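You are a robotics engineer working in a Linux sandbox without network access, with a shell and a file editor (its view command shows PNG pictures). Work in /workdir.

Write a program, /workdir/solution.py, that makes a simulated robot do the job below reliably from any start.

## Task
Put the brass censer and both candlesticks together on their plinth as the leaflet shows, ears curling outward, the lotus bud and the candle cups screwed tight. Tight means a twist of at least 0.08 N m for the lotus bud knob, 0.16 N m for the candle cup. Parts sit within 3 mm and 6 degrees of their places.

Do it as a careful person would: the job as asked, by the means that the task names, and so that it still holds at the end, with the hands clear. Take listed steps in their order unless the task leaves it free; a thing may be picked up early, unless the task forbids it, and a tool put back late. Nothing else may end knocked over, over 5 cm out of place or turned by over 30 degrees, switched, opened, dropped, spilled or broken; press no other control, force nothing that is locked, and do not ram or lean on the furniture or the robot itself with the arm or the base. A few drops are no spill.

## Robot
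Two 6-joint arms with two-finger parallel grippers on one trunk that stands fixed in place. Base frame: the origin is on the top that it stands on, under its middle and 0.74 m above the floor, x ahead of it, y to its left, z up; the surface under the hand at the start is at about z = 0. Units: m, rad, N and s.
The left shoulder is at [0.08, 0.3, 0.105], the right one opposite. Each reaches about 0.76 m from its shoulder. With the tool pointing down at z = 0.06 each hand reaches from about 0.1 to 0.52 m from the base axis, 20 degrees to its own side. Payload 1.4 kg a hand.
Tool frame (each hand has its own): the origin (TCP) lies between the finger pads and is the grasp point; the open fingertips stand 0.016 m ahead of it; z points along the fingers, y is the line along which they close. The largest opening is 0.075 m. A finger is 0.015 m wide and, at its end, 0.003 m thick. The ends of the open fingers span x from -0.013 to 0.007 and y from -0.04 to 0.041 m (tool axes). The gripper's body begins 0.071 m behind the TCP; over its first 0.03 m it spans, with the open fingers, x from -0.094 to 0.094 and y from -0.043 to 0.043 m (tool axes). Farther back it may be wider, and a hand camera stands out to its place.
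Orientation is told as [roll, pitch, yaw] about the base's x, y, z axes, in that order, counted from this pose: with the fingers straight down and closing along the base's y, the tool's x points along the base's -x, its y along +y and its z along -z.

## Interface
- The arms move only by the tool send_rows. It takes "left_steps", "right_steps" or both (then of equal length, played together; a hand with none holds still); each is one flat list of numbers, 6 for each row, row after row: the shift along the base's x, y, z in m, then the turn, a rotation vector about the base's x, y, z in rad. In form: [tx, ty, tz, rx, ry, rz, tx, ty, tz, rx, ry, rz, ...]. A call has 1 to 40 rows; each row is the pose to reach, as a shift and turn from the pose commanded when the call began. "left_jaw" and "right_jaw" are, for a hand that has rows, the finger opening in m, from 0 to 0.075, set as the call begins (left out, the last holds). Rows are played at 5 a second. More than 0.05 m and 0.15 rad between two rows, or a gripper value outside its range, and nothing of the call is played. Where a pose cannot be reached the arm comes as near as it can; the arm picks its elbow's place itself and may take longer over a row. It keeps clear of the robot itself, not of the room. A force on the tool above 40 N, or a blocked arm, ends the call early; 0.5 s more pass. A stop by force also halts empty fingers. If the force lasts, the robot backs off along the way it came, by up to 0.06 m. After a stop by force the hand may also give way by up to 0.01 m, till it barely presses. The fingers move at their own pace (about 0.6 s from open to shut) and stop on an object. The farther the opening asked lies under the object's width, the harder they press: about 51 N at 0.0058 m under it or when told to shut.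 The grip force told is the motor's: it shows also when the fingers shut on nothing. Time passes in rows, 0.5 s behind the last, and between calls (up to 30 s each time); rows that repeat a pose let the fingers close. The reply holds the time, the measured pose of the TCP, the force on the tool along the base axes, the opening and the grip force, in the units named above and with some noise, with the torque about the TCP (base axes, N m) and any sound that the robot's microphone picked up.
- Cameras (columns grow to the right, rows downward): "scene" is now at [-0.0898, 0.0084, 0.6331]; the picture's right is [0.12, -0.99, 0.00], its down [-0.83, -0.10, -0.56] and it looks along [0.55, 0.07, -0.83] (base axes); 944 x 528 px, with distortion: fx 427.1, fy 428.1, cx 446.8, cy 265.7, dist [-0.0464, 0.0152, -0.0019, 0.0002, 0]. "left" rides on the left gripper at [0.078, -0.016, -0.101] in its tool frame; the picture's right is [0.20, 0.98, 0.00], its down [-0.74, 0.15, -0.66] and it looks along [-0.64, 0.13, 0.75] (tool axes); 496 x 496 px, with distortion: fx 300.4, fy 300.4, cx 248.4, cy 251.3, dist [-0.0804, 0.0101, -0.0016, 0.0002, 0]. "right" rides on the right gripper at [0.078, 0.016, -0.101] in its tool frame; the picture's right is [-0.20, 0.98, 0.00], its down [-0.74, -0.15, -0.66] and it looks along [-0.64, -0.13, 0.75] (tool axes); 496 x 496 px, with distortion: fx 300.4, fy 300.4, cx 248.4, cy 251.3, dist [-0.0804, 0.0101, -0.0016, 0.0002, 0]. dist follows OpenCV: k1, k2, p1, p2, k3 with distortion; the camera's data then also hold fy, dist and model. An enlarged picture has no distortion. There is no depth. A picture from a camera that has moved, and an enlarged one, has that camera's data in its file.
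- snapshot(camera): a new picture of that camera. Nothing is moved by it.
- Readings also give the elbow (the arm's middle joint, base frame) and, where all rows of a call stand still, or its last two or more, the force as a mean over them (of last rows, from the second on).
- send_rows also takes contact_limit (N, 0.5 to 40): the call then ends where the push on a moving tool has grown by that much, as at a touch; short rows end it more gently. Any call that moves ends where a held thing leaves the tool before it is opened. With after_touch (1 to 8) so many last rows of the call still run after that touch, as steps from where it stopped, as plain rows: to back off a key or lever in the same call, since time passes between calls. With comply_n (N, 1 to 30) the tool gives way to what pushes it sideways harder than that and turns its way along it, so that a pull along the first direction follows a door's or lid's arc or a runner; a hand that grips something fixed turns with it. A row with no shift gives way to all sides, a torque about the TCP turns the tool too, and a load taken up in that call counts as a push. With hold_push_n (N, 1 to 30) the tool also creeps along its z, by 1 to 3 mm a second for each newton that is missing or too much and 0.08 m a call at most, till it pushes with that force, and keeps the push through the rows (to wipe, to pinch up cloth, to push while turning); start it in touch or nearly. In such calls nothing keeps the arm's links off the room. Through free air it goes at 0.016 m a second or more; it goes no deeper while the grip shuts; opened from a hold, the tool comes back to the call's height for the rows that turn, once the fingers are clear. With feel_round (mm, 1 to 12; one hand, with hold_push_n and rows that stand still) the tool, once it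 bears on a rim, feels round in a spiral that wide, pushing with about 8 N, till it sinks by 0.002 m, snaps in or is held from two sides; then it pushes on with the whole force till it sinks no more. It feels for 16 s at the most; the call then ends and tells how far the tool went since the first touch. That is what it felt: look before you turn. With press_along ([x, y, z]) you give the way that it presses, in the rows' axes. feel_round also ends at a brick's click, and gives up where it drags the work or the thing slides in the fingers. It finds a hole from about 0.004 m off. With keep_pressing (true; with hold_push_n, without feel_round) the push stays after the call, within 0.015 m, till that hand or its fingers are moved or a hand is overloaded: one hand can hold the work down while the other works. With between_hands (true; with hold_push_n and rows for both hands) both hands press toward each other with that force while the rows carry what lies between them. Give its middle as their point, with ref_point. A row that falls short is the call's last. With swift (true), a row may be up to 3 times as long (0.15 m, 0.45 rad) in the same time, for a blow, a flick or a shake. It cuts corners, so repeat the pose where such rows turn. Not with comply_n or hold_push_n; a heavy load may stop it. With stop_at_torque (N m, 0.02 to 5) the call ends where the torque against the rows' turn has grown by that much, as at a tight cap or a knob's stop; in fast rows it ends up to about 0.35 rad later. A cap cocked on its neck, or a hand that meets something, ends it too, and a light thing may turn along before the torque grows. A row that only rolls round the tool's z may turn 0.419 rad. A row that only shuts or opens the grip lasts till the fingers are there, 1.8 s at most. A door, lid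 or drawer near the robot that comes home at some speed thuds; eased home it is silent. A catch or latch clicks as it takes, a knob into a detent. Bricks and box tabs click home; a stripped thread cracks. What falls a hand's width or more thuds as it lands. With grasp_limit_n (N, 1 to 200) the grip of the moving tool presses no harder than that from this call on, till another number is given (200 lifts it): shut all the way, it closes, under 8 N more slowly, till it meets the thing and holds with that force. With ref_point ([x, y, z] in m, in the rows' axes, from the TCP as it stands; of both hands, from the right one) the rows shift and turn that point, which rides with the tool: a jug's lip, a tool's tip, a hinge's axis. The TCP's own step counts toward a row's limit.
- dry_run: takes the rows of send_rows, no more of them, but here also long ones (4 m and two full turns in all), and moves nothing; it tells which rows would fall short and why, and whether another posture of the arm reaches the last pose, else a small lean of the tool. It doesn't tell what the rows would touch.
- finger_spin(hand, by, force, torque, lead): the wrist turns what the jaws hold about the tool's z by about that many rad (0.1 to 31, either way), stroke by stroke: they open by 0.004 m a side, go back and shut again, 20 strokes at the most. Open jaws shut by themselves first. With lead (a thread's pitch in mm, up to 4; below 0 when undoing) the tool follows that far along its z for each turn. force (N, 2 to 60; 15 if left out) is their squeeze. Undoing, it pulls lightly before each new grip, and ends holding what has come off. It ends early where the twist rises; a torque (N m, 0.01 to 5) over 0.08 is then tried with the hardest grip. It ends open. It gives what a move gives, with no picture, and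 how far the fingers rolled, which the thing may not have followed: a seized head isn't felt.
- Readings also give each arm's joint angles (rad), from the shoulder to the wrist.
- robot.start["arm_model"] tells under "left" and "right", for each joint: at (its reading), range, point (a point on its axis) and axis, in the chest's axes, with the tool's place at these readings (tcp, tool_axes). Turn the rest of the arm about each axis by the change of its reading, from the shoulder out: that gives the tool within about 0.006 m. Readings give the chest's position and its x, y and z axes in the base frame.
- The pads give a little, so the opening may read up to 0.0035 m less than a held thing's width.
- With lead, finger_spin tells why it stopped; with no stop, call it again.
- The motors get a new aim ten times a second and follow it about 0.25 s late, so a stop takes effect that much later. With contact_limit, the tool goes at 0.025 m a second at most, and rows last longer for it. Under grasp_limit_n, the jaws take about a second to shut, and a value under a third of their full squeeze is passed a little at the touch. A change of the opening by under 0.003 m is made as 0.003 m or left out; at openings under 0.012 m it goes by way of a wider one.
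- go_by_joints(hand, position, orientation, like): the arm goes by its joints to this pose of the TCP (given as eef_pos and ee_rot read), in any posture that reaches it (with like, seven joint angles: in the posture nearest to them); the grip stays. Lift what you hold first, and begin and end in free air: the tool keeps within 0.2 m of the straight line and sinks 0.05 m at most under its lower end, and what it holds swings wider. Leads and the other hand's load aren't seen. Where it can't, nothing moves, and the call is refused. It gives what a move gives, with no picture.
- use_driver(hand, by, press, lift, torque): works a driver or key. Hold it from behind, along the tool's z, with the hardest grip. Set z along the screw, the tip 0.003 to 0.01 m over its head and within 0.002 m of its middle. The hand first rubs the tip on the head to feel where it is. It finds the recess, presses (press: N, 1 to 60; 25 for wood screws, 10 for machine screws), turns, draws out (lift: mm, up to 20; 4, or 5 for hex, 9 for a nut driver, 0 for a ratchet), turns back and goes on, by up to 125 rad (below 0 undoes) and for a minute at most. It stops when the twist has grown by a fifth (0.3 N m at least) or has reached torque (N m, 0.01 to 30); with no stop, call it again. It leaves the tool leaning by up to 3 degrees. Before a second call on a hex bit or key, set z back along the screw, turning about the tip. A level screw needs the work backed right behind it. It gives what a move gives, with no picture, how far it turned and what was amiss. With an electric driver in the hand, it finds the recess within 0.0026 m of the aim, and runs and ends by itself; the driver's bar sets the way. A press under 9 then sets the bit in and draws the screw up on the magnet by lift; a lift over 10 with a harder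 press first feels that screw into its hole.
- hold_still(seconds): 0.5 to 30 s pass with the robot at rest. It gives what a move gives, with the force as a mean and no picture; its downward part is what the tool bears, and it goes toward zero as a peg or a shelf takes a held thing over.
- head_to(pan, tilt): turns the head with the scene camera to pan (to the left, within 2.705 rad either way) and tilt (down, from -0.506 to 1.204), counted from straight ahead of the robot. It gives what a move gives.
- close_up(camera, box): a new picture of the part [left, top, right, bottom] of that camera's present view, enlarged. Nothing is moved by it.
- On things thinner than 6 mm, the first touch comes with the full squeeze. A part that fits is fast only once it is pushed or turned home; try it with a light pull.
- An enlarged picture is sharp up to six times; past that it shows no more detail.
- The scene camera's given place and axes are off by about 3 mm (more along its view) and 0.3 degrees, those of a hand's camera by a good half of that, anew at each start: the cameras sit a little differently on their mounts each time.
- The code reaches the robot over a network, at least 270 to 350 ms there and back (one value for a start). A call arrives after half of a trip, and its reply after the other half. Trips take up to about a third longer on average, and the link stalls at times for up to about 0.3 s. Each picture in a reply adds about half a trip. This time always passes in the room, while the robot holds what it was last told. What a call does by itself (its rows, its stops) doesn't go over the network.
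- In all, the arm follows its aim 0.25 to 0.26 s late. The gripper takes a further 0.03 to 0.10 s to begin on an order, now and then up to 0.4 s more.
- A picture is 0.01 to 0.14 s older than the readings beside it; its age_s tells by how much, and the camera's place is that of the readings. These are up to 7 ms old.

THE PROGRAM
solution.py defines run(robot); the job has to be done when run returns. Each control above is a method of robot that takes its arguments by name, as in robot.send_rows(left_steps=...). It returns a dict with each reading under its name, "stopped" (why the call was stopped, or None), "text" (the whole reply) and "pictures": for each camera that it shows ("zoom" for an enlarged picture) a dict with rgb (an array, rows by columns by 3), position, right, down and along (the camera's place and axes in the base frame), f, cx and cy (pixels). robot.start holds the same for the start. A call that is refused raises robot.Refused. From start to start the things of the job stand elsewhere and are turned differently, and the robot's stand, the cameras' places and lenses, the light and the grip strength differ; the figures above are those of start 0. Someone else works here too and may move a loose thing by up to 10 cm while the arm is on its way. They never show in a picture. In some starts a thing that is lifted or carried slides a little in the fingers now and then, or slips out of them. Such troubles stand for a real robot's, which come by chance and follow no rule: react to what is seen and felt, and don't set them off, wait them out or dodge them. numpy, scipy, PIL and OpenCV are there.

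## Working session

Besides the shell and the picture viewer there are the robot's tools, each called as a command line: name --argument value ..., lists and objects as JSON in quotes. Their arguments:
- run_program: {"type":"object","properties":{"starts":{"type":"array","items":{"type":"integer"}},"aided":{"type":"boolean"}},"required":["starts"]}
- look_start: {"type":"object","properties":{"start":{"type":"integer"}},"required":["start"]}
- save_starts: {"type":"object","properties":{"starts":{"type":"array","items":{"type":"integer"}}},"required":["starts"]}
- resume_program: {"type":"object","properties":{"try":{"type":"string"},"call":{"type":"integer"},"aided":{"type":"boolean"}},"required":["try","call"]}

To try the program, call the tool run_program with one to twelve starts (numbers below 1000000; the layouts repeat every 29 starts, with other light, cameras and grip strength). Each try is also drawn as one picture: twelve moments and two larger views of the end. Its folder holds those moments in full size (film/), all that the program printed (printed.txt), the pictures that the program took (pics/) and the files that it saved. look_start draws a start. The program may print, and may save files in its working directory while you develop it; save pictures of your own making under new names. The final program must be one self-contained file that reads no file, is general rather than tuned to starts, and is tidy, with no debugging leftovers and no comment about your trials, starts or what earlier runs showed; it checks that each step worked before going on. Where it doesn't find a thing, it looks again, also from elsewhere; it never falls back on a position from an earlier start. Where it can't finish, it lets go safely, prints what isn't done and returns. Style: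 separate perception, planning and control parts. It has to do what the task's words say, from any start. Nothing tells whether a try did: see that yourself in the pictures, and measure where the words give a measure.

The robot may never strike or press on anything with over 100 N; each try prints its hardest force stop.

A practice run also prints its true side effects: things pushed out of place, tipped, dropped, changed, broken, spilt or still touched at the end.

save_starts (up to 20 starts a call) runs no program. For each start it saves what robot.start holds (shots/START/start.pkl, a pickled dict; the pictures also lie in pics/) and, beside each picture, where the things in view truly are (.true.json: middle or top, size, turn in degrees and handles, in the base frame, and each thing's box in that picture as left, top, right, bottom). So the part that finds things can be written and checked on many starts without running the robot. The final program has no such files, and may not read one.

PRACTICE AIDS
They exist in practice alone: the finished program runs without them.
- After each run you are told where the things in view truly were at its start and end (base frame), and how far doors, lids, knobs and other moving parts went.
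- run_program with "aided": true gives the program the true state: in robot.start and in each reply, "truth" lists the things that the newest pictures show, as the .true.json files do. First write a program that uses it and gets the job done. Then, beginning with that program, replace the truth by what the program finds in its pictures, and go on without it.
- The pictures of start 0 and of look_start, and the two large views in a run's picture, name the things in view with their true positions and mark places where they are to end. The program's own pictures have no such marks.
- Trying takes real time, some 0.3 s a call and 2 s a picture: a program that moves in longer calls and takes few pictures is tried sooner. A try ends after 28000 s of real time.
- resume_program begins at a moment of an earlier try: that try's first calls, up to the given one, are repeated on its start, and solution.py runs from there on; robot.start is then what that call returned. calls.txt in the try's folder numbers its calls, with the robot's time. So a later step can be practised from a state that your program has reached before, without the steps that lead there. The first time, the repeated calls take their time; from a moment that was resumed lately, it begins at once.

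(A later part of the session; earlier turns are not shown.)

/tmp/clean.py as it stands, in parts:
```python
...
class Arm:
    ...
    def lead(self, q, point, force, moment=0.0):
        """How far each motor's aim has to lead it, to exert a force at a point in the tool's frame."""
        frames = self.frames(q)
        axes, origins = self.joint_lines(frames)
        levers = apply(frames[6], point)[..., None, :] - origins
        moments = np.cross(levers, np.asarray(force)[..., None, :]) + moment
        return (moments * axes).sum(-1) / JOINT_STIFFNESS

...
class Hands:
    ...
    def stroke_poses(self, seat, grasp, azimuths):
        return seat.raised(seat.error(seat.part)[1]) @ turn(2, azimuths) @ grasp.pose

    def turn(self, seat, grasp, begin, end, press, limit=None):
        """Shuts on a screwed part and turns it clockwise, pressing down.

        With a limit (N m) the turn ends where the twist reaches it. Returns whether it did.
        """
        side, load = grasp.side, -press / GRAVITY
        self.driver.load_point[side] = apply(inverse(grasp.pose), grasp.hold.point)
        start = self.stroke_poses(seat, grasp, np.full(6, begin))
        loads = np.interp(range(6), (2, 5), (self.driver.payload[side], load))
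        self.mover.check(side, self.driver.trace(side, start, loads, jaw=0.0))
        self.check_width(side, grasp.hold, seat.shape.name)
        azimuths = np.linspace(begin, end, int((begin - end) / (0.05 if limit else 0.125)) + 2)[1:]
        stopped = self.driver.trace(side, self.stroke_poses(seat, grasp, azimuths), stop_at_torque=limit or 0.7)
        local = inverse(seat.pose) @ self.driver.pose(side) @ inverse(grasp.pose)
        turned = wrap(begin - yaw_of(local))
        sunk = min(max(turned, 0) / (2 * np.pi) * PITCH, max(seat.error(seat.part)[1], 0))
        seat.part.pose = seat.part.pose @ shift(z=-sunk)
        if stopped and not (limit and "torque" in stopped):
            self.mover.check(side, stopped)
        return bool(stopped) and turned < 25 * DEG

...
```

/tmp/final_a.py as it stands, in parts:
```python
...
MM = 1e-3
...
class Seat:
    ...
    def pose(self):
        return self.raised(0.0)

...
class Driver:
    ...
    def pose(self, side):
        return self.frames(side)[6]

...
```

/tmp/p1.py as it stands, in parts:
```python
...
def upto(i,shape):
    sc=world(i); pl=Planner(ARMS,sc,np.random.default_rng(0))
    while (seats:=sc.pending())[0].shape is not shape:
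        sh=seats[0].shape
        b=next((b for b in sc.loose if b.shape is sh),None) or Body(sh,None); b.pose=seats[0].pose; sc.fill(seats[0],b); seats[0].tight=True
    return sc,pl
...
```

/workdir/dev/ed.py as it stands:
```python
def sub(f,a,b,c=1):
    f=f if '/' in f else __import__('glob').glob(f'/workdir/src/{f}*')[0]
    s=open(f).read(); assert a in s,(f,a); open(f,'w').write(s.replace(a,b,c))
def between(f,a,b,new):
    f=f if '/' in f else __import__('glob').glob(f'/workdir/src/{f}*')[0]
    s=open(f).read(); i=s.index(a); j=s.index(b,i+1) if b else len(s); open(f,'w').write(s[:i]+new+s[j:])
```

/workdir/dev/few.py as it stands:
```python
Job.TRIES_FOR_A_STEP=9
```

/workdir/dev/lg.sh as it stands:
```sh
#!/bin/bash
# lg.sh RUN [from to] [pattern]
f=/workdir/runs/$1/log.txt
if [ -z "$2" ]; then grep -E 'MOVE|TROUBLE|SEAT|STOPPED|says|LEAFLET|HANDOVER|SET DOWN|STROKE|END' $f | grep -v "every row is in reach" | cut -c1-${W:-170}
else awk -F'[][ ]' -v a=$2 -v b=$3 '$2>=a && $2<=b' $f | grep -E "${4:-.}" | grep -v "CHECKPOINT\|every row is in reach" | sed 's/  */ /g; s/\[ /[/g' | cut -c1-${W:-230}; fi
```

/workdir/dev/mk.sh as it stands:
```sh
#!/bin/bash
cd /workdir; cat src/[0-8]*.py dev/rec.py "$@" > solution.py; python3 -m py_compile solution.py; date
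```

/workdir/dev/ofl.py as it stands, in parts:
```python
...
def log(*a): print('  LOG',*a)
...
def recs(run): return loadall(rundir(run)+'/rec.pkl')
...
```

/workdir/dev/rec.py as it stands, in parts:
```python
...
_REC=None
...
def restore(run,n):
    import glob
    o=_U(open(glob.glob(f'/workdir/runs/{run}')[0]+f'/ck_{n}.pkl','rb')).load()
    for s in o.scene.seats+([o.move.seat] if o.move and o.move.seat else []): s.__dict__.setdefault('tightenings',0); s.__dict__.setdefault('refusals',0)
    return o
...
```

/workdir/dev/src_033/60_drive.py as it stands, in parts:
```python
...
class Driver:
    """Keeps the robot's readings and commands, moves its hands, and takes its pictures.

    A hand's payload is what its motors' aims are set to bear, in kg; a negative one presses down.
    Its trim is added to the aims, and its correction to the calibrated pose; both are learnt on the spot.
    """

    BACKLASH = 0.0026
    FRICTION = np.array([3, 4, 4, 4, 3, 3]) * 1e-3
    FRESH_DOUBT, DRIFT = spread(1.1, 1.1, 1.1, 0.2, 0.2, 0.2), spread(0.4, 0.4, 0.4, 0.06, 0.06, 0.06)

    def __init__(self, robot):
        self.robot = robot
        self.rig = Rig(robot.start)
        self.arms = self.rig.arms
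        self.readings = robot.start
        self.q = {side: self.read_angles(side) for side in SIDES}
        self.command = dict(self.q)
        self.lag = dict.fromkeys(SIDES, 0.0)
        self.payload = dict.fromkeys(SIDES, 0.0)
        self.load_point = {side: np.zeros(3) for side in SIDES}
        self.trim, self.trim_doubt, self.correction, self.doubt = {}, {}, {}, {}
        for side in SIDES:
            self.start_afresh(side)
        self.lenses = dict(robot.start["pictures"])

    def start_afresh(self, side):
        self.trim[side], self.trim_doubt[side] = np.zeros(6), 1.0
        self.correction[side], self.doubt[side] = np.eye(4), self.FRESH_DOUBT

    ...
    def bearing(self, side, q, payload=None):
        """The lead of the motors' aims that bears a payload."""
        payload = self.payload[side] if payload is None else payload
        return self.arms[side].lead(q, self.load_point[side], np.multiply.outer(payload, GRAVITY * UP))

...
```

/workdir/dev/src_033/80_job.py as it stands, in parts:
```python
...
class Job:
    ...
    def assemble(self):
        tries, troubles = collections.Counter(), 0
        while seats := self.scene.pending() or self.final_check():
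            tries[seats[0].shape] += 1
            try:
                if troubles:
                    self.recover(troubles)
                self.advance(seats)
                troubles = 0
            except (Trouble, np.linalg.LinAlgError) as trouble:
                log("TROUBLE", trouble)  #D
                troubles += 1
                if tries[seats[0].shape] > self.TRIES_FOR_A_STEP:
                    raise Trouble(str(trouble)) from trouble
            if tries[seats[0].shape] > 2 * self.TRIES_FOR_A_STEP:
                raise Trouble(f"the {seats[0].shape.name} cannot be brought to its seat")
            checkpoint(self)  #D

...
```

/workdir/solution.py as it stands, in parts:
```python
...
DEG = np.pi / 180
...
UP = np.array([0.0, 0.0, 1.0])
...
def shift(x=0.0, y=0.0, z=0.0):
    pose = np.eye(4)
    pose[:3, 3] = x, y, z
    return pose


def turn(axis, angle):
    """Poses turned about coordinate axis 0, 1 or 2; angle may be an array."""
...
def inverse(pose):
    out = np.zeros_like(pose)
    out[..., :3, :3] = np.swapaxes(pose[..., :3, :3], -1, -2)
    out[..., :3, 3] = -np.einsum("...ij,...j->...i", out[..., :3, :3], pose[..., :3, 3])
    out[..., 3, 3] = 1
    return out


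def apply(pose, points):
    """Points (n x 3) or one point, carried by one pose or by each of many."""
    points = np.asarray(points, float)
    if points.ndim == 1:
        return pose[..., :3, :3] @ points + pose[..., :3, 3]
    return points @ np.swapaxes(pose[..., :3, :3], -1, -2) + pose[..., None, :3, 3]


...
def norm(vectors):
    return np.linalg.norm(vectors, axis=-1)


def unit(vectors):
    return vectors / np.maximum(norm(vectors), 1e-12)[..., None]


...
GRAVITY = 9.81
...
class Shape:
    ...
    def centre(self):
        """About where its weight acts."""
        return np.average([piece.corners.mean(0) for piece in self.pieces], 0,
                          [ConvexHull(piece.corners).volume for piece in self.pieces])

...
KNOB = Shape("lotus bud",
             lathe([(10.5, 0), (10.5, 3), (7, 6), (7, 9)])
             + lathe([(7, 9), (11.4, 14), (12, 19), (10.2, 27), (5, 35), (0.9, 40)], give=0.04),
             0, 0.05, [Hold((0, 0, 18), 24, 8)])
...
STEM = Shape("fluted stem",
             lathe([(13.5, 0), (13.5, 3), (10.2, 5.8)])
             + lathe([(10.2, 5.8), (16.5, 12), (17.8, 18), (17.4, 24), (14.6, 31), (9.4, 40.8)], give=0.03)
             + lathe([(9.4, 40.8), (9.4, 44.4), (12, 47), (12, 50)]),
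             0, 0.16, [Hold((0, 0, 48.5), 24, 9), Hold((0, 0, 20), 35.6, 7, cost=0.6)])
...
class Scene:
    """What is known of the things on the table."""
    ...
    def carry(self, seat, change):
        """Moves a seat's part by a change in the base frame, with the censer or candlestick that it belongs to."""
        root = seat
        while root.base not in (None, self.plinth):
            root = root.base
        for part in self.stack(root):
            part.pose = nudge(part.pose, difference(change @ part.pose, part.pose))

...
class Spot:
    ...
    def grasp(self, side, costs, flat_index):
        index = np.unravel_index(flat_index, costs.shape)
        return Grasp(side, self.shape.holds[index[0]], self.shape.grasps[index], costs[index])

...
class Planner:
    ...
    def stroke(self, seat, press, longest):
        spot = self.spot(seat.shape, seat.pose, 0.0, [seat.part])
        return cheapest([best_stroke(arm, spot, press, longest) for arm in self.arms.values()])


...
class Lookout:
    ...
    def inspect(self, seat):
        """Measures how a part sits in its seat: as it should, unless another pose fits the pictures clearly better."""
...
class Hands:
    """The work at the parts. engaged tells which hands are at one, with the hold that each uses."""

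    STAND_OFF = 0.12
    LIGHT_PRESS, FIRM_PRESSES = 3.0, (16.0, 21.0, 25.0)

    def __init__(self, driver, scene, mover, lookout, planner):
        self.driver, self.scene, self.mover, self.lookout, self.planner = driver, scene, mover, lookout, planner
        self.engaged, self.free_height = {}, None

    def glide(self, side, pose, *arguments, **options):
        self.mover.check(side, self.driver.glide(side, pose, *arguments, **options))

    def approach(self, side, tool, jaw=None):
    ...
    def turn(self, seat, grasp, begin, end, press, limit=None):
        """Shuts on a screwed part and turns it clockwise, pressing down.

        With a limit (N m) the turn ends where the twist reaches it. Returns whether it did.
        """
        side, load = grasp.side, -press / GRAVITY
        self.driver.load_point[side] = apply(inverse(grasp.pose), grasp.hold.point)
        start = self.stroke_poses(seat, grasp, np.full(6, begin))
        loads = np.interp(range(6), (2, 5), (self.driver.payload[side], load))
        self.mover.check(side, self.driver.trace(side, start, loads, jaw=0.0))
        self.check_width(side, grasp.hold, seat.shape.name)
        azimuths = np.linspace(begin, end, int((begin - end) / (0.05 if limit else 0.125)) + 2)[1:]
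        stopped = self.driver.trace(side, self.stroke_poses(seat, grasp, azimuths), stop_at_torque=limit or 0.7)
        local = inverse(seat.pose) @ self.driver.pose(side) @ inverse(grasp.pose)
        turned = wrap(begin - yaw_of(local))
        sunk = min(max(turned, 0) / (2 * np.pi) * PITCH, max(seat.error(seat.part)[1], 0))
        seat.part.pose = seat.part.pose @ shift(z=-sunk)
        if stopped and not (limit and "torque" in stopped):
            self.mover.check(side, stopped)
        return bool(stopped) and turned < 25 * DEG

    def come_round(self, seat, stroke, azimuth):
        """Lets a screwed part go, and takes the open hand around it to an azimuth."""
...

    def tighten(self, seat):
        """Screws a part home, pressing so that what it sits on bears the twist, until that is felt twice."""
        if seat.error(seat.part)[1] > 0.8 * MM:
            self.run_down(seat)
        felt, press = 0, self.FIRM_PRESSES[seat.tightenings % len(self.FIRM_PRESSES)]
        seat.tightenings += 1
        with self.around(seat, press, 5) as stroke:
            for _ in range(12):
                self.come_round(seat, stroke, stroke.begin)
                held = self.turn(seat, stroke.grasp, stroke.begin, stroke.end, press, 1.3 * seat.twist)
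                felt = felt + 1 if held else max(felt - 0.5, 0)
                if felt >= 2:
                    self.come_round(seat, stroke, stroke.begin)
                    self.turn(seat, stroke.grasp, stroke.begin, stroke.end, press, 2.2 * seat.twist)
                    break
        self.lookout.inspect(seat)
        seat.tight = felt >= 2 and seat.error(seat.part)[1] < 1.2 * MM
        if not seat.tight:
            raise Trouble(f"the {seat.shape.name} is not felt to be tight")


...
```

```bash
cd /workdir && cat dev/ofl.py | cut -c1-260; W=200 dev/lg.sh 033_start119 125 170 | grep -v "scan\|CHECK\|doubt" | cut -c1-190 | head -30
```

```text
import sys,glob,pickle,time,json,os,functools
sys.path.insert(0,"/workdir/dev")
for f in sorted(glob.glob('/workdir/src/[0-8]*.py')): exec(compile(open(f).read(),f,'exec'))
from off import load
np.set_printoptions(precision=4,suppress=True,linewidth=220)
_REC=None
def log(*a): print('  LOG',*a)
def keep(*a,**k): pass
def log_fit(*a,**k): pass
def checkpoint_(*a): pass
class Recorder: pass
_src=open('/workdir/dev/rec.py').read(); exec(_src[_src.index('import io'):_src.index('_view_of=')])
def loadall(f):
    o=[]
    with open(f,'rb') as h:
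        while True:
            try: o.append(pickle.load(h))
            except (EOFError,pickle.UnpicklingError): return o
def rundir(r):
    return r if '/' in r else sorted(glob.glob(f'/workdir/runs/{r}'))[-1]
@functools.cache
def recs(run): return loadall(rundir(run)+'/rec.pkl')
@functools.cache
def picfiles(run):
    run=rundir(run); rec=recs(run); fs=sorted(glob.glob(run+'/pics/*.png'),key=lambda f:int(os.path.basename(f).split('_')[0]))
    fs=[f for f in fs if not os.path.basename(f).startswith('000_')]; M={};k=0
    for r in rec:
        if r['npic'] and k<len(fs): M[r['n']]=fs[k]
        k+=r['npic']
    return M
@functools.cache
def gains(run):
    return {c:white_balance(View(load(rundir(run)+f'/pics/000_{c}.png'),c)) for c in('scene','left','right')}
def view_at(run,n,camera,pose):
    v=View(load(picfiles(run)[n]),camera,pose); v.rgb=cv2.transform(v.rgb,np.diag(gains(run)[camera])); v.n=n; return v
@functools.cache
def records(run): return loadall(rundir(run)+'/views.pkl')
def kept(run,n):
    k=[k for k in records(run) if k['tag']!='fit' and k['n']==n][0]; v=view_at(run,n,k['camera'],k['pose']); v.info=k; return v
def shapes(): return {s.name:s for s in list(PARTS)+[PLINTH,EAR_POST,POST]}
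def fits(run,what=None): return [k for k in records(run) if k['tag']=='fit' and (what is None or k['what'] in what)]
def shape_of(n): return shapes()[n] if isinstance(n,str) else Shape('stack',[Piece(*p) for p in n])
def setup(run,k):
    S=shapes(); V=[view_at(run,*v) for v in k['views']]; B=[Body(shape_of(n),p,c) for n,p,c in k['prior']]
    for b,h in zip(B,k.get('hands',[])): b.hand=h
    O=[Body(S[n],p) for n,p in k['others'] if n in S]
    for s in SIDES: O+=robot_bodies(s,k['frames'][s],k['widths'][s])
    return B,V,O
def replay(run,k):
    B,V,O=setup(run,k)
    for v,d in zip(V,k.get('doubts',[])): v.doubt=d
    V=fit_bodies(B,V,O,k['reach']); return B,V,O,fit_bodies.found
def upright(v,im=None):
    im=v.rgb if im is None else im
    return im if v.camera=='scene' else im[::-1,::-1]
def label(im,t):
    im=np.ascontiguousarray(im); cv2.putText(im,str(t),(4,16),0,0.5,(0,255,0),2); return im
def overlay(v,bodies,found=None,vi=0,crop=False,size=400,gam=0.75):
    P=np.concatenate([v.pixels(b.box) for b in bodies]); lo=np.clip(P.min(0)-8,0,v.size); hi=np.clip(P.max(0)+8,0,v.size)
    if not crop: lo,hi=np.zeros(2),v.size
    s=size/max((hi-lo).max(),10); im=cv2.warpAffine(v.rgb,np.array([[s,0,-lo[0]*s],[0,s,-lo[1]*s]]),(size,int((hi-lo)[1]*s)),flags=cv2.INTER_CUBIC); im=(255*(im/255.)**gam).astype(np.uint8)
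    for bi,b in enumerate(bodies):
        if found is not None:
            if (vi,bi) not in found: continue
            o,t,_=found[vi,bi]
        else: o=Outline(v,b); t=np.ones(len(o))
        for u,k in zip(v.pixels(apply(b.pose,o.points)),t): cv2.circle(im,tuple(int(a) for a in (u-lo)*s*16),14,(0,255,0) if k>0.5 else (255,0,0),-1,cv2.LINE_AA,4)
    return np.ascontiguousarray(upright(v,im))
def wire(v,bodies,im=None,col=(0,255,0)):
    im=np.ascontiguousarray((255*(v.rgb/255.)**0.7).astype(np.uint8)) if im is None else im
    for b in bodies:
        for o,P in hulls_of(v,b):
            if len(P)>2: cv2.polylines(im,[np.round(P*16).astype(np.int32)],True,col,1,cv2.LINE_AA,4)
    return im
def sheet(ims,W=450,cols=3,out='/tmp/m.png'):
    ims=[cv2.resize(im,None,fx=W/im.shape[1],fy=W/im.shape[1],interpolation=cv2.INTER_AREA) for im in ims]; rows=[]
    for i in range(0,len(ims),cols):
        r=ims[i:i+cols]; H=max(x.shape[0] for x in r); row=np.hstack([np.pad(x,((0,H-x.shape[0]),(0,0),(0,0))) for x in r]); rows.append(np.pad(row,((0,0),(0,W*cols-row.shape[1]+3),(0,0))))
    cv2.imwrite(out,np.vstack(rows)[...,::-1])
def raw(run,n):
    f=picfiles(run)[n]; im=cv2.imread(f)[...,::-1]; r=[r for r in recs(run) if r['n']==n][0]
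    if r['args'].get('camera') in SIDES: im=im[::-1,::-1]
    return im
def show_fit(run,k,size=400,crop=False):
    B,V,O,found=replay(run,k); return [label(overlay(v,B,found,i,crop,size),f"{k['what']} {v.n} "+' '.join(f'{b.support:.2f}' for b in B)) for i,v in enumerate(V)]
[126 194s] inspect stand [-0.1 -0.2 0.2 -0.1 -0. 0. ] 0.84 55:0.85,87:0.83,110:0.84 ERR[-0.4 -1. 0.2] | stack [-0.1 -0.1 0. 0. 0. -0. ] 0.88 149:0.89,88:0.87,46:0.86 cam[0.2 0.4 -0.2] cam[0.
[126 194s] inspect stand [-0.1 -0.3 0.3 -0.3 -0. -0.1] 0.84 54:0.86,85:0.83,112:0.84 ERR[-0.5 -1. 0.3] | stack [-0.1 -0.2 0. 0. -0. -0. ] 0.88 149:0.89,89:0.87,46:0.85 cam[0.1 0.3 -0.1] cam[
[126 194s] SEAT censer stand [1.1 0.2 0.1] 0.1
[126 194s] MOVE candlestick foot [0.15 0.036 0. ] left 0 38 1.4 (True, array([0.303, 0.078, 0.02 ]))
[133 215s] locate foot [-0.2 -0. 0.1 0. 0.1 -0.6] 0.83 189:0.82,100:0.85 ERR[0.7 -0.7 0.1] cam[-0.1 0.6 -0.2]
[136 220s] at grasp [0.2 0.8 -0.2 -0. -0.2 -0.1]
[137 222s] shut 0.0053 54.1
[138 224s] lifted [1.2 -0.4 -1.1 -0.4 -0.2 0.1] 0.0053
[140 224s] grip foot [0.2 1. -0.3 -0.1 0. -0.2] 0.84 171:0.84,54:0.85 ERR[0.7 -1.2 -0. ] cam[-0.4 0.1 -0.3]
[144 235s] watch right [0.03 -0.27 0.1 ]
[148 242s] grip foot [-2.5 1. 0.6 0.1 0.6 -0.2] 0.81 56:0.77,91:0.83 ERR[0.8 0.3 0.2] | stack [0.2 -0.1 -0. 0. -0. 0.1] 0.88 61:0.89,100:0.87,87:0.88 cam[-1.3 0.8 0.7] cam[0.4 -0.3 -0.3]
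[150 248s] settle [-0.2 -0.7 4.1 -0.1 0.1 0.1]
[153 248s] grip foot [0.3 1.6 0.4 0.4 0.4 0.1] 0.80 59:0.76,100:0.82 ERR[0.1 0.1 1. ] | stack [-0.3 -0.3 0. -0. 0. -0.1] 0.88 42:0.89,93:0.88,71:0.88 cam[0.6 0.8 0.1] cam[-0. -0.3 0. ]
[153 248s] miss [0.4 1.4 4.5 0.3 0.2 0.3] 0.0053
[154 250s] settle [-0.3 0.5 2.8 0.3 0.1 0.1]
[157 250s] grip foot [-0.5 0.6 -0. 0.2 0.6 0. ] 0.81 57:0.77,97:0.83 ERR[-0. 0.1 0.3] | stack [0.1 0. 0. 0. -0. -0. ] 0.89 41:0.89,91:0.89,71:0.88 cam[-0.2 0.2 -0.1] cam[0.1 -0.2 0.1]
[157 250s] miss [-0.8 1.3 2.8 0.1 0.2 0. ] 0.0053
[158 254s] settle [-1.2 0.6 3.6 0.2 0.1 -0. ]
[159 255s] settle [-0.4 -0.2 2.5 -0.1 0.1 -0.1]
[162 255s] grip foot [-0.8 1.2 -0.3 0.4 0.3 0.1] 0.82 55:0.83,95:0.82 ERR[0.2 0.8 0.7] | stack [-0. 0. 0. 0. 0. 0.] 0.88 40:0.89,96:0.88,73:0.88 cam[-0.1 0.1 0. ] cam[-0. -0.1 0. ]
[162 255s] miss [-1. 0.9 2.2 0.2 -0.2 -0.1] 0.0053
[163 258s] home [-0.3 1.2 -0. 0. 0.2 -0.1] [-1.1, 0.5, 2.5]
[166 258s] grip foot [-0.6 1.1 0. 0.5 0.6 0. ] 0.79 57:0.76,87:0.82 ERR[0.4 0.3 0.9] | stack [0. -0.3 0. -0. 0. -0. ] 0.88 35:0.88,89:0.89,80:0.88 cam[-0.4 0.3 -0.2] cam[0. 0. 0.1]
[166 258s] depth [1.9 0.4 0.6] 0.6
```

```bash
cd /workdir && cat > /tmp/o2.py <<'E'
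exec(open('/workdir/dev/ofl.py').read())
import re
# model offset of the censer's parts from the plinth's middle against the true one, stage by stage
A={}
for run in sorted(glob.glob('/workdir/runs/03[23]_start*')):
    name=os.path.basename(run); L=open(run+'/log.txt').read().split('\n'); n=lambda l:int(l[1:].split()[0])
    mv=lambda nm:[n(l) for l in L if 'MOVE' in l and nm in l]
    for stage,c in dict(stand=mv('candlestick foot')[0],bowl=mv('censer lid')[-1],lid=mv('lotus')[0],bud=mv('censer ear')[0],ear2=mv('fluted')[0]).items():
        job=restore(name,c); sc=job.scene; T={}
        for r in recs(name):
            if r['n']>c: break
            for t in r['reply'].get('truth') or []: T[t['name']]=t
        nm={'stand':'censer stand','bowl':'censer bowl','lid':'censer lid','bud':'censer lid','ear2':'censer bowl'}[stage]
        part=[s.part for s in sc.seats if s.shape.name==nm][0]
        if part is None: continue
        m=(part.pose[:2,3]-sc.plinth.part.pose[:2,3])/MM; t=(np.array(T[nm]['centre'][:2])-T['altar plinth']['centre'][:2])/MM
        pe=(sc.plinth.part.pose[:2,3]-T['altar plinth']['centre'][:2])/MM
        A.setdefault(stage,[]).append(np.r_[m,t,m-t,pe])
for k,v in A.items():
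    v=np.array(v); print(k,len(v),'model',v[:,:2].mean(0).round(1),v[:,:2].std(0).round(1),'true',v[:,2:4].mean(0).round(1),v[:,2:4].std(0).round(1),'err',v[:,4:6].mean(0).round(1),v[:,4:6].std(0).round(1),'plinth err',v[:,6:].mean(0).round(1))
E
OMP_NUM_THREADS=1 python3 /tmp/o2.py
```

```text
stand 20 model [-0.8  0.2] [0.4 0.7] true [-0.9  0. ] [0.7 0.7] err [0.1 0.2] [0.6 0.6] plinth err [-0.1 -0.4]
bowl 20 model [-1.1  0.2] [0.5 0.9] true [-1.4  0.4] [0.6 1.1] err [ 0.3 -0.3] [0.5 1.1] plinth err [-0.1 -0.4]
lid 20 model [-1.6  0.4] [0.6 0.9] true [-1.6  0.2] [0.7 1. ] err [-0.   0.2] [0.7 0.8] plinth err [-0.1 -0.4]
bud 20 model [-0.7  0.5] [0.9 1.2] true [-0.4  0.3] [0.7 1.1] err [-0.3  0.2] [0.6 0.7] plinth err [ 0.  -0.4]
ear2 20 model [-0.8  0.3] [0.8 1. ] true [-0.6  0.2] [0.7 1. ] err [-0.2  0.1] [0.6 0.9] plinth err [ 0.  -0.4]
```

```bash
cd /workdir && rm -rf dev/src_034; cp -r src dev/src_034; cp solution.py dev/final_034.py; cat > /tmp/e5.py <<'E'
exec(open('/workdir/dev/ed.py').read())
sub('60','''    A hand's payload is what its motors' aims are set to bear, in kg; a negative one presses down.
''','''    A hand's payload is what its motors' aims are set to bear along its load axis, in kg; a negative one presses down.
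''')
sub('60','''        self.trim, self.trim_doubt, self.correction, self.doubt = {}, {}, {}, {}
''','''        self.load_axis, self.trim, self.trim_doubt, self.correction, self.doubt = {}, {}, {}, {}, {}
''')
sub('60','''        self.trim[side], self.trim_doubt[side] = np.zeros(6), 1.0
''','''        self.load_axis[side], self.trim[side], self.trim_doubt[side] = UP, np.zeros(6), 1.0
''')
sub('60','''np.multiply.outer(payload, GRAVITY * UP))''','''np.multiply.outer(payload, GRAVITY * self.load_axis[side]))''')
sub('75','''    LIGHT_PRESS, FIRM_PRESSES = 3.0, (16.0, 21.0, 25.0)
''','''    LIGHT_PRESS, FIRM_PRESSES, PUSHES = 3.0, (16.0, 21.0, 25.0), (1.5, 2.5, 3.5, 4.5, 5.5)
''')
sub('75','''apply(inverse(grasp.pose), grasp.hold.point)
        start =''','''apply(inverse(seat.offset @ grasp.pose), np.zeros(3))
        start =''')
sub('75','''    def tighten(self, seat):''','''    def centre(self, seat, stroke):
        """Draws the censer to the middle of its play by its tight bud, in short clockwise turns with a growing push."""
        way = np.zeros(3)
        for push in self.PUSHES:
            self.come_round(seat, stroke, stroke.entry)
            self.lookout.inspect(seat)
            gap = (self.scene.plinth.part.pose - seat.pose)[:3, 3] * [1, 1, 0]
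            log("  CENTRE", push, (-gap[:2] / MM).round(1), truth_offsets())  #D
            if norm(gap) < 1.2 * MM or gap @ way < 0:
                return
            way = unit(gap)
            self.come_round(seat, stroke, stroke.begin)
            self.scene.carry(seat, shift(*gap / 2))
            self.driver.load_axis[stroke.grasp.side] = UP - way * push / self.LIGHT_PRESS
            self.turn(seat, stroke.grasp, stroke.begin, max(stroke.begin - 20 * DEG, stroke.end), self.LIGHT_PRESS)

    def tighten(self, seat):''')
sub('75','''press, 2.2 * seat.twist)
                    break
''','''press, 2.2 * seat.twist)
                    if seat.shape is KNOB:
                        self.centre(seat, stroke)
                    break
''')
sub('80','''                log("TROUBLE", trouble)  #D
''','''                log("TROUBLE", trouble)  #D
                print(f"Setback: {trouble}.")
''')
open('/workdir/dev/rec.py','a').write('''def truth_offsets():
    T={t['name']:t for t in _REC.truth or []}; _REC.plinth=T.get('altar plinth') or getattr(_REC,'plinth',None)
    return [((np.array(T[n]['centre'][:2])-_REC.plinth['centre'][:2])/MM).round().tolist() for n in('censer stand','censer bowl','censer lid') if n in T and _REC.plinth]
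''')
open('/workdir/dev/upto.py','w').write('''Job.TRIES_FOR_A_STEP=9
_pending=Scene.pending
Scene.pending=lambda s:[] if (p:=_pending(s)) and p[0].shape is STEM else p
''')
E
python3 /tmp/e5.py; awk 'length>120 && !/#D$/ {print FILENAME":"FNR": "$0}' src/*.py; sed -n '/def bearing(self, side/,/^$/p' src/60_drive.py
```

```text
src/60_drive.py:123:         return self.arms[side].lead(q, self.load_point[side], np.multiply.outer(payload, GRAVITY * self.load_axis[side]))
    def bearing(self, side, q, payload=None):
        """The lead of the motors' aims that bears a payload."""
        payload = self.payload[side] if payload is None else payload
        return self.arms[side].lead(q, self.load_point[side], np.multiply.outer(payload, GRAVITY * self.load_axis[side]))
```

```bash
cd /workdir && cat > /tmp/e6.py <<'E'
exec(open('/workdir/dev/ed.py').read())
sub('60','''        payload = self.payload[side] if payload is None else payload
        return self.arms[side].lead(q, self.load_point[side], np.multiply.outer(payload, GRAVITY * self.load_axis[side]))''',
'''        force = np.multiply.outer(self.payload[side] if payload is None else payload, GRAVITY * self.load_axis[side])
        return self.arms[side].lead(q, self.load_point[side], force)''')
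between('75','''    def turn(self, seat, grasp''','''        start = self.stroke_poses(seat, grasp, np.full(6, begin))''','''    def turn(self, seat, grasp, begin, end, press, limit=None, push=np.zeros(3)):
        """Shuts on a screwed part and turns it clockwise, pressing down.

        With a limit (N m) the turn ends where the twist reaches it. Returns whether it did.
        A push (N) to the side is made to act at the underside of the part's base, so as not to tip that.
        """
        side, load = grasp.side, -press / GRAVITY
        point = -seat.offset[:3, 3] if push.any() else grasp.hold.point
        self.driver.load_point[side], self.driver.load_axis[side] = apply(inverse(grasp.pose), point), UP - push / press
''')
sub('75','''            self.driver.load_axis[stroke.grasp.side] = UP - way * push / self.LIGHT_PRESS
            self.turn(seat, stroke.grasp, stroke.begin, max(stroke.begin - 20 * DEG, stroke.end), self.LIGHT_PRESS)
''','''            end = max(stroke.begin - 20 * DEG, stroke.end)
            self.turn(seat, stroke.grasp, stroke.begin, end, self.LIGHT_PRESS, push=push * way)
''')
E
python3 /tmp/e6.py; awk 'length>120 && !/#D$/ {print FILENAME":"FNR": "$0}' src/*.py; cat src/[0-8]*.py | grep -v '#D$' > /tmp/clean.py; python3 dev/unused.py /tmp/clean.py; dev/mk.sh dev/upto.py; sed -n '/def centre(self, seat/,/def tighten/p' solution.py
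```

```text
never read: [('__len__', 1217)]
undefined: set()
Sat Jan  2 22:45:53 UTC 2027
    def centre(self, seat, stroke):
        """Draws the censer to the middle of its play by its tight bud, in short clockwise turns with a growing push."""
        way = np.zeros(3)
        for push in self.PUSHES:
            self.come_round(seat, stroke, stroke.entry)
            self.lookout.inspect(seat)
            gap = (self.scene.plinth.part.pose - seat.pose)[:3, 3] * [1, 1, 0]
            log("  CENTRE", push, (-gap[:2] / MM).round(1), truth_offsets())  #D
            if norm(gap) < 1.2 * MM or gap @ way < 0:
                return
            way = unit(gap)
            self.come_round(seat, stroke, stroke.begin)
            self.scene.carry(seat, shift(*gap / 2))
            end = max(stroke.begin - 20 * DEG, stroke.end)
            self.turn(seat, stroke.grasp, stroke.begin, end, self.LIGHT_PRESS, push=push * way)

    def tighten(self, seat):
```

```bash
cd /workdir && rm dev/upto.py && dev/mk.sh dev/few.py && tail -2 solution.py
```

```text
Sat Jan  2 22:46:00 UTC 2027
    return [((np.array(T[n]['centre'][:2])-_REC.plinth['centre'][:2])/MM).round().tolist() for n in('censer stand','censer bowl','censer lid') if n in T and _REC.plinth]
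Job.TRIES_FOR_A_STEP=9
```

run_program --starts '[134,135,143,116,120,123,131,139]' --aided true

```text
start 134: the program ran to its end; ended at 2073 s after 1168 calls; force stops 0; side effects: none; picture: runs/035_start134/film.png
truly, at the start (base frame, m): altar plinth middle [0.297, 0.165, 0.013], turned -91.0 degrees; censer stand middle [0.405, 0.145, 0.028], turned -97.0 degrees; censer bowl middle [0.285, 0.512, 0.038], turned -70.0 degrees; censer ear middle [0.246, -0.133, 0.048], turned -90.0 degrees; censer ear middle [0.291, -0.132, 0.048], turned -90.0 degrees; censer lid middle [0.569, -0.183, 0.022], turned -95.0 degrees; candlestick foot middle [0.433, 0.279, 0.074], turned 29.0 degrees; fluted stem middle [0.125, 0.495, 0.025], turned 109.0 degrees; drip pan middle [0.456, 0.399, 0.008], turned 151.0 degrees; plain neck middle [0.5, 0.595, 0.019], turned 119.0 degrees; candlestick foot middle [0.091, 0.076, 0.074], turned 115.0 degrees; fluted stem middle [0.444, -0.079, 0.025], turned 47.0 degrees; drip pan middle [0.371, -0.169, 0.008], turned -106.0 degrees; plain neck middle [0.529, -0.087, 0.019], turned 139.0 degrees; lotus bud knob middle [0.401, 0.04, 0.013], turned 87.0 degrees; candle cup middle [0.534, 0.531, 0.017], turned 112.0 degrees
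truly, at the end (base frame, m): altar plinth middle [0.297, 0.165, 0.013], turned -91.0 degrees; censer stand middle [0.296, 0.165, 0.048], turned -91.0 degrees; censer bowl middle [0.296, 0.166, 0.103], turned -91.0 degrees; censer ear middle [0.297, 0.232, 0.139], turned 89.0 degrees; censer ear middle [0.294, 0.099, 0.139], turned -91.0 degrees; censer lid middle [0.295, 0.165, 0.155], turned -168.0 degrees; candlestick foot middle [0.298, 0.297, 0.094], turned -135.0 degrees; fluted stem middle [0.295, 0.034, 0.081], turned -83.0 degrees; drip pan middle [0.297, 0.296, 0.114], turned -27.0 degrees; plain neck middle [0.297, 0.296, 0.141], turned -59.0 degrees; candlestick foot middle [0.295, 0.034, 0.094], turned -135.0 degrees; fluted stem middle [0.297, 0.297, 0.081], turned -86.0 degrees; drip pan middle [0.295, 0.035, 0.114], turned -177.0 degrees; plain neck middle [0.295, 0.034, 0.141], turned 68.0 degrees; lotus bud knob middle [0.295, 0.165, 0.188], turned 60.0 degrees; candle cup middle [0.298, 0.297, 0.177], turned -36.0 degrees
The censer and both candlesticks are assembled on the plinth.

start 135: the program ran to its end; ended at 1982 s after 1106 calls; force stops 0; side effects: none; picture: runs/035_start135/film.png
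truly, at the start (base frame, m): altar plinth middle [0.287, -0.131, 0.013], turned -90.0 degrees; censer stand middle [0.103, -0.168, 0.028], turned -37.0 degrees; censer bowl middle [0.217, 0.195, 0.038], turned -156.0 degrees; censer ear middle [0.26, -0.397, 0.048], turned -79.0 degrees; censer ear middle [0.304, -0.389, 0.048], turned -79.0 degrees; censer lid middle [0.342, -0.505, 0.022], turned 92.0 degrees; candlestick foot middle [0.556, 0.125, 0.074], turned 20.0 degrees; fluted stem middle [0.215, 0.317, 0.025], turned -97.0 degrees; drip pan middle [0.435, -0.035, 0.008], turned -74.0 degrees; plain neck middle [0.596, 0.24, 0.019], turned 18.0 degrees; candlestick foot middle [0.388, -0.221, 0.074], turned 88.0 degrees; drip pan middle [0.4, -0.405, 0.008], turned -98.0 degrees; plain neck middle [0.314, -0.59, 0.019], turned 62.0 degrees; lotus bud knob middle [0.153, -0.566, 0.012], turned -158.0 degrees; candle cup middle [0.346, 0.182, 0.017], turned -91.0 degrees; candle cup middle [0.482, -0.435, 0.017], turned 13.0 degrees
truly, at the end (base frame, m): altar plinth middle [0.287, -0.131, 0.013], turned -90.0 degrees; censer stand middle [0.286, -0.131, 0.048], turned -91.0 degrees; censer bowl middle [0.286, -0.132, 0.103], turned 89.0 degrees; censer ear middle [0.286, -0.065, 0.139], turned 89.0 degrees; censer ear middle [0.285, -0.198, 0.139], turned -91.0 degrees; censer lid middle [0.286, -0.132, 0.155], turned -47.0 degrees; candlestick foot middle [0.287, 0.001, 0.094], turned 121.0 degrees; fluted stem middle [0.287, -0.263, 0.081], turned 119.0 degrees; drip pan middle [0.287, 0.001, 0.114], turned -153.0 degrees; plain neck middle [0.287, 0.001, 0.141], turned -142.0 degrees; candlestick foot middle [0.287, -0.263, 0.094], turned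 -41.0 degrees; fluted stem middle [0.286, 0.002, 0.081], turned -16.0 degrees; drip pan middle [0.287, -0.263, 0.114], turned -154.0 degrees; plain neck middle [0.287, -0.263, 0.141], turned 5.0 degrees; lotus bud knob middle [0.286, -0.132, 0.188], turned 89.0 degrees; candle cup middle [0.287, 0.001, 0.177], turned 179.0 degrees
The censer and both candlesticks are assembled on the plinth.

start 143: the program ran to its end; ended at 2120 s after 1136 calls; force stops 0; side effects: none; picture: runs/035_start143/film.png
truly, at the start (base frame, m): altar plinth middle [0.28, 0.14, 0.013], turned -90.0 degrees; censer stand middle [0.389, 0.374, 0.028], turned -174.0 degrees; censer bowl middle [0.154, 0.428, 0.038], turned 108.0 degrees; censer ear middle [0.133, -0.12, 0.048], turned -55.0 degrees; censer ear middle [0.17, -0.095, 0.048], turned -55.0 degrees; censer lid middle [0.301, -0.098, 0.022], turned -49.0 degrees; candlestick foot middle [0.405, 0.266, 0.074], turned 123.0 degrees; fluted stem middle [0.551, 0.568, 0.025], turned 7.0 degrees; drip pan middle [0.47, 0.483, 0.008], turned -176.0 degrees; plain neck middle [0.28, 0.627, 0.019], turned -53.0 degrees; candlestick foot middle [0.389, 0.091, 0.074], turned -1.0 degrees; fluted stem middle [0.468, -0.182, 0.025], turned 44.0 degrees; drip pan middle [0.431, -0.329, 0.008], turned -41.0 degrees; plain neck middle [0.457, 0.018, 0.019], turned -76.0 degrees; lotus bud knob middle [0.174, 0.126, 0.013], turned -132.0 degrees; candle cup middle [0.307, 0.481, 0.017], turned 9.0 degrees
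truly, at the end (base frame, m): altar plinth middle [0.28, 0.14, 0.013], turned -90.0 degrees; censer stand middle [0.279, 0.141, 0.048], turned 90.0 degrees; censer bowl middle [0.279, 0.142, 0.103], turned 90.0 degrees; censer ear middle [0.28, 0.075, 0.139], turned -90.0 degrees; censer ear middle [0.279, 0.208, 0.139], turned 90.0 degrees; censer lid middle [0.279, 0.141, 0.155], turned 58.0 degrees; candlestick foot middle [0.28, 0.271, 0.094], turned 46.0 degrees; fluted stem middle [0.279, 0.272, 0.081], turned -148.0 degrees; drip pan middle [0.28, 0.272, 0.114], turned 29.0 degrees; plain neck middle [0.28, 0.272, 0.141], turned 151.0 degrees; candlestick foot middle [0.28, 0.009, 0.094], turned -49.0 degrees; fluted stem middle [0.281, 0.01, 0.081], turned -123.0 degrees; drip pan middle [0.281, 0.009, 0.114], turned 153.0 degrees; plain neck middle [0.281, 0.009, 0.141], turned 71.0 degrees; lotus bud knob middle [0.279, 0.141, 0.188], turned -156.0 degrees; candle cup middle [0.28, 0.009, 0.177], turned 82.0 degrees
Setback: the lotus bud slipped out of the fingers.
The censer and both candlesticks are assembled on the plinth.

start 116: the program ran to its end; ended at 2428 s after 1377 calls; force stops 0; side effects: none; picture: runs/035_start116/film.png
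truly, at the start (base frame, m): altar plinth middle [0.258, -0.02, 0.013], turned -12.0 degrees; censer stand middle [0.333, 0.228, 0.028], turned -26.0 degrees; censer bowl middle [0.136, 0.492, 0.038], turned 87.0 degrees; censer ear middle [0.241, -0.176, 0.048], turned -89.0 degrees; censer ear middle [0.286, -0.176, 0.048], turned -89.0 degrees; censer lid middle [0.286, -0.295, 0.022], turned 179.0 degrees; candlestick foot middle [0.364, 0.338, 0.074], turned -110.0 degrees; fluted stem middle [0.266, 0.534, 0.025], turned 1.0 degrees; drip pan middle [0.442, 0.466, 0.008], turned 101.0 degrees; candlestick foot middle [0.422, 0.123, 0.074], turned 23.0 degrees; drip pan middle [0.424, -0.419, 0.008], turned 66.0 degrees; plain neck middle [0.47, -0.305, 0.019], turned 178.0 degrees; lotus bud knob middle [0.526, -0.255, 0.013], turned 107.0 degrees; candle cup middle [0.182, 0.21, 0.017], turned 177.0 degrees; candle cup middle [0.419, -0.195, 0.017], turned -109.0 degrees; ear block middle [0.264, -0.166, 0.013], turned -89.0 degrees
truly, at the end (base frame, m): altar plinth middle [0.258, -0.02, 0.013], turned -12.0 degrees; censer stand middle [0.258, -0.019, 0.048], turned -12.0 degrees; censer bowl middle [0.259, -0.019, 0.103], turned -12.0 degrees; censer ear middle [0.324, -0.033, 0.139], turned -12.0 degrees; censer ear middle [0.194, -0.006, 0.139], turned 168.0 degrees; censer lid middle [0.26, -0.02, 0.155], turned 102.0 degrees; candlestick foot middle [0.129, 0.008, 0.094], turned 56.0 degrees; fluted stem middle [0.13, 0.008, 0.081], turned 167.0 degrees; drip pan middle [0.129, 0.008, 0.114], turned -68.0 degrees; plain neck middle [0.13, 0.008, 0.141], turned 26.0 degrees; candlestick foot middle [0.387, -0.046, 0.094], turned -105.0 degrees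; fluted stem middle [0.387, -0.046, 0.081], turned 117.0 degrees; drip pan middle [0.387, -0.046, 0.114], turned 44.0 degrees; plain neck middle [0.386, -0.046, 0.141], turned 81.0 degrees; lotus bud knob middle [0.26, -0.02, 0.188], turned 124.0 degrees; candle cup middle [0.129, 0.008, 0.177], turned 64.0 degrees
Setback: the fingers have not shut on the censer lid.
Setback: things have been moved.
Setback: the right arm was stopped: out of reach.
Setback: the right arm was stopped: out of reach.
Setback: the fluted stem does not sit right.
Setback: the plain neck slid in the fingers.
Setback: the candle cup slipped out of the fingers.
The censer and both candlesticks are assembled on the plinth.

start 120: the program ran to its end; ended at 2346 s after 1326 calls; force stops 0; side effects: none; picture: runs/035_start120/film.png
truly, at the start (base frame, m): altar plinth middle [0.31, 0.167, 0.013], turned -88.0 degrees; censer stand middle [0.419, 0.175, 0.028], turned -92.0 degrees; censer bowl middle [0.471, 0.605, 0.038], turned 2.0 degrees; censer ear middle [0.246, -0.132, 0.048], turned -100.0 degrees; censer ear middle [0.29, -0.14, 0.048], turned -100.0 degrees; censer lid middle [0.401, -0.083, 0.022], turned -82.0 degrees; candlestick foot middle [0.417, 0.413, 0.074], turned 11.0 degrees; fluted stem middle [0.105, 0.624, 0.025], turned 57.0 degrees; drip pan middle [0.221, 0.446, 0.008], turned -137.0 degrees; plain neck middle [0.261, 0.582, 0.019], turned 97.0 degrees; candlestick foot middle [0.431, 0.061, 0.074], turned -2.0 degrees; fluted stem middle [0.083, -0.085, 0.025], turned -57.0 degrees; drip pan middle [0.3, -0.235, 0.008], turned -105.0 degrees; plain neck middle [0.513, -0.157, 0.019], turned -44.0 degrees; lotus bud knob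 middle [0.205, -0.339, 0.013], turned -65.0 degrees; candle cup middle [0.2, 0.568, 0.017], turned 109.0 degrees
truly, at the end (base frame, m): altar plinth middle [0.311, 0.168, 0.013], turned -88.0 degrees; censer stand middle [0.31, 0.169, 0.048], turned -89.0 degrees; censer bowl middle [0.31, 0.169, 0.103], turned -89.0 degrees; censer ear middle [0.309, 0.236, 0.139], turned 91.0 degrees; censer ear middle [0.312, 0.103, 0.139], turned -89.0 degrees; censer lid middle [0.311, 0.17, 0.155], turned 113.0 degrees; candlestick foot middle [0.306, 0.299, 0.094], turned -154.0 degrees; fluted stem middle [0.314, 0.037, 0.081], turned -171.0 degrees; drip pan middle [0.314, 0.037, 0.114], turned -7.0 degrees; plain neck middle [0.306, 0.3, 0.141], turned -112.0 degrees; candlestick foot middle [0.313, 0.036, 0.094], turned -101.0 degrees; fluted stem middle [0.306, 0.3, 0.081], turned -86.0 degrees; drip pan middle [0.306, 0.3, 0.114], turned 122.0 degrees; plain neck middle [0.314, 0.037, 0.141], turned -79.0 degrees; lotus bud knob middle [0.311, 0.17, 0.188], turned -17.0 degrees; candle cup middle [0.306, 0.299, 0.177], turned -100.0 degrees
Setback: the candlestick foot does not go into its seat.
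Setback: the left arm was stopped: out of reach.
Setback: the censer ear has shifted in the fingers.
The censer and both candlesticks are assembled on the plinth.

start 123: the program ran to its end; ended at 2153 s after 1168 calls; force stops 0; side effects: none; picture: runs/035_start123/film.png
truly, at the start (base frame, m): altar plinth middle [0.29, -0.23, 0.013], turned -90.0 degrees; censer stand middle [0.418, -0.295, 0.028], turned 72.0 degrees; censer bowl middle [0.137, 0.111, 0.038], turned 131.0 degrees; censer ear middle [0.273, -0.521, 0.048], turned -71.0 degrees; censer lid middle [0.274, -0.711, 0.022], turned -96.0 degrees; candlestick foot middle [0.421, -0.07, 0.074], turned 160.0 degrees; fluted stem middle [0.498, 0.022, 0.025], turned -169.0 degrees; drip pan middle [0.29, 0.072, 0.008], turned 155.0 degrees; plain neck middle [0.396, 0.075, 0.019], turned 28.0 degrees; candlestick foot middle [0.149, -0.161, 0.074], turned 55.0 degrees; fluted stem middle [0.365, -0.601, 0.025], turned 0.0 degrees; drip pan middle [0.031, -0.44, 0.008], turned -158.0 degrees; plain neck middle [0.484, -0.534, 0.019], turned 27.0 degrees; lotus bud knob middle [0.122, -0.487, 0.013], turned 41.0 degrees; candle cup middle [0.38, 0.233, 0.017], turned -150.0 degrees; candle cup middle [0.43, -0.465, 0.017], turned 160.0 degrees
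truly, at the end (base frame, m): altar plinth middle [0.29, -0.23, 0.013], turned -90.0 degrees; censer stand middle [0.289, -0.231, 0.048], turned 90.0 degrees; censer bowl middle [0.289, -0.23, 0.103], turned 89.0 degrees; censer ear middle [0.289, -0.164, 0.139], turned 89.0 degrees; censer ear middle [0.288, -0.297, 0.139], turned -91.0 degrees; censer lid middle [0.29, -0.23, 0.155], turned -140.0 degrees; candlestick foot middle [0.289, -0.099, 0.094], turned 46.0 degrees; fluted stem middle [0.289, -0.099, 0.081], turned 30.0 degrees; drip pan middle [0.29, -0.362, 0.114], turned -40.0 degrees; plain neck middle [0.289, -0.099, 0.141], turned -132.0 degrees; candlestick foot middle [0.289, -0.362, 0.094], turned 173.0 degrees; fluted stem middle [0.29, -0.362, 0.081], turned -90.0 degrees; drip pan middle [0.289, -0.099, 0.114], turned -3.0 degrees; plain neck middle [0.289, -0.362, 0.141], turned -94.0 degrees; lotus bud knob middle [0.29, -0.23, 0.188], turned 105.0 degrees; candle cup middle [0.289, -0.099, 0.177], turned 34.0 degrees
The censer and both candlesticks are assembled on the plinth.

start 131: the program ran to its end; ended at 2254 s after 1182 calls; force stops 0; side effects: none; picture: runs/035_start131/film.png
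truly, at the start (base frame, m): altar plinth middle [0.267, 0.161, 0.013], turned -88.0 degrees; censer stand middle [0.421, 0.165, 0.028], turned 149.0 degrees; censer bowl middle [0.193, 0.446, 0.038], turned 81.0 degrees; censer ear middle [0.261, -0.103, 0.048], turned -116.0 degrees; censer ear middle [0.302, -0.122, 0.048], turned -116.0 degrees; censer lid middle [0.097, -0.097, 0.022], turned 175.0 degrees; candlestick foot middle [0.429, 0.275, 0.074], turned 4.0 degrees; fluted stem middle [0.112, 0.591, 0.025], turned -42.0 degrees; drip pan middle [0.384, 0.414, 0.008], turned 90.0 degrees; plain neck middle [0.214, 0.575, 0.019], turned 143.0 degrees; candlestick foot middle [0.436, 0.036, 0.074], turned 96.0 degrees; fluted stem middle [0.139, 0.037, 0.025], turned 95.0 degrees; drip pan middle [0.45, -0.077, 0.008], turned -36.0 degrees; plain neck middle [0.253, -0.329, 0.019], turned -178.0 degrees; lotus bud knob middle [0.438, -0.193, 0.013], turned -60.0 degrees; candle cup middle [0.428, 0.52, 0.017], turned -110.0 degrees
truly, at the end (base frame, m): altar plinth middle [0.267, 0.161, 0.013], turned -88.0 degrees; censer stand middle [0.267, 0.162, 0.048], turned 91.0 degrees; censer bowl middle [0.268, 0.162, 0.103], turned -89.0 degrees; censer ear middle [0.266, 0.228, 0.139], turned 91.0 degrees; censer ear middle [0.269, 0.095, 0.139], turned -89.0 degrees; censer lid middle [0.268, 0.161, 0.155], turned 48.0 degrees; candlestick foot middle [0.263, 0.293, 0.094], turned -161.0 degrees; fluted stem middle [0.263, 0.293, 0.081], turned 33.0 degrees; drip pan middle [0.263, 0.293, 0.114], turned -133.0 degrees; plain neck middle [0.263, 0.293, 0.141], turned -97.0 degrees; candlestick foot middle [0.27, 0.03, 0.094], turned -169.0 degrees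; fluted stem middle [0.271, 0.031, 0.081], turned 9.0 degrees; drip pan middle [0.27, 0.031, 0.114], turned -106.0 degrees; plain neck middle [0.27, 0.031, 0.141], turned -160.0 degrees; lotus bud knob middle [0.268, 0.161, 0.188], turned -51.0 degrees; candle cup middle [0.263, 0.293, 0.177], turned 72.0 degrees
Setback: the lotus bud is not where it was.
The censer and both candlesticks are assembled on the plinth.

start 139: the program ran to its end; ended at 2150 s after 1175 calls; force stops 0; side effects: none; picture: runs/035_start139/film.png
truly, at the start (base frame, m): altar plinth middle [0.29, -0.018, 0.013], turned -87.0 degrees; censer stand middle [0.43, -0.019, 0.028], turned -96.0 degrees; censer bowl middle [0.287, 0.244, 0.038], turned 15.0 degrees; censer ear middle [0.109, -0.158, 0.048], turned -115.0 degrees; censer ear middle [0.149, -0.177, 0.048], turned -115.0 degrees; censer lid middle [0.282, -0.529, 0.022], turned 5.0 degrees; candlestick foot middle [0.457, 0.153, 0.074], turned -157.0 degrees; fluted stem middle [0.367, 0.392, 0.025], turned -80.0 degrees; drip pan middle [0.526, 0.279, 0.008], turned -2.0 degrees; plain neck middle [0.445, 0.46, 0.019], turned 64.0 degrees; candlestick foot middle [0.155, -0.001, 0.074], turned -85.0 degrees; fluted stem middle [0.322, -0.431, 0.025], turned -151.0 degrees; drip pan middle [0.306, -0.285, 0.008], turned 86.0 degrees; lotus bud knob middle [0.408, -0.198, 0.013], turned 82.0 degrees; candle cup middle [0.499, 0.413, 0.017], turned -71.0 degrees; candle cup middle [0.191, -0.31, 0.017], turned -140.0 degrees
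truly, at the end (base frame, m): altar plinth middle [0.29, -0.018, 0.013], turned -87.0 degrees; censer stand middle [0.29, -0.019, 0.048], turned -88.0 degrees; censer bowl middle [0.29, -0.019, 0.103], turned -87.0 degrees; censer ear middle [0.293, -0.085, 0.139], turned -87.0 degrees; censer ear middle [0.287, 0.048, 0.139], turned 93.0 degrees; censer lid middle [0.29, -0.018, 0.155], turned -44.0 degrees; candlestick foot middle [0.285, 0.114, 0.094], turned 101.0 degrees; fluted stem middle [0.285, 0.114, 0.081], turned 144.0 degrees; drip pan middle [0.284, 0.114, 0.114], turned -139.0 degrees; plain neck middle [0.284, 0.114, 0.141], turned -71.0 degrees; candlestick foot middle [0.297, -0.15, 0.094], turned 9.0 degrees; fluted stem middle [0.298, -0.15, 0.081], turned 62.0 degrees; drip pan middle [0.298, -0.149, 0.114], turned -75.0 degrees; plain neck middle [0.298, -0.15, 0.141], turned 66.0 degrees; lotus bud knob middle [0.29, -0.018, 0.188], turned 160.0 degrees; candle cup middle [0.285, 0.114, 0.177], turned 167.0 degrees
The censer and both candlesticks are assembled on the plinth.
```

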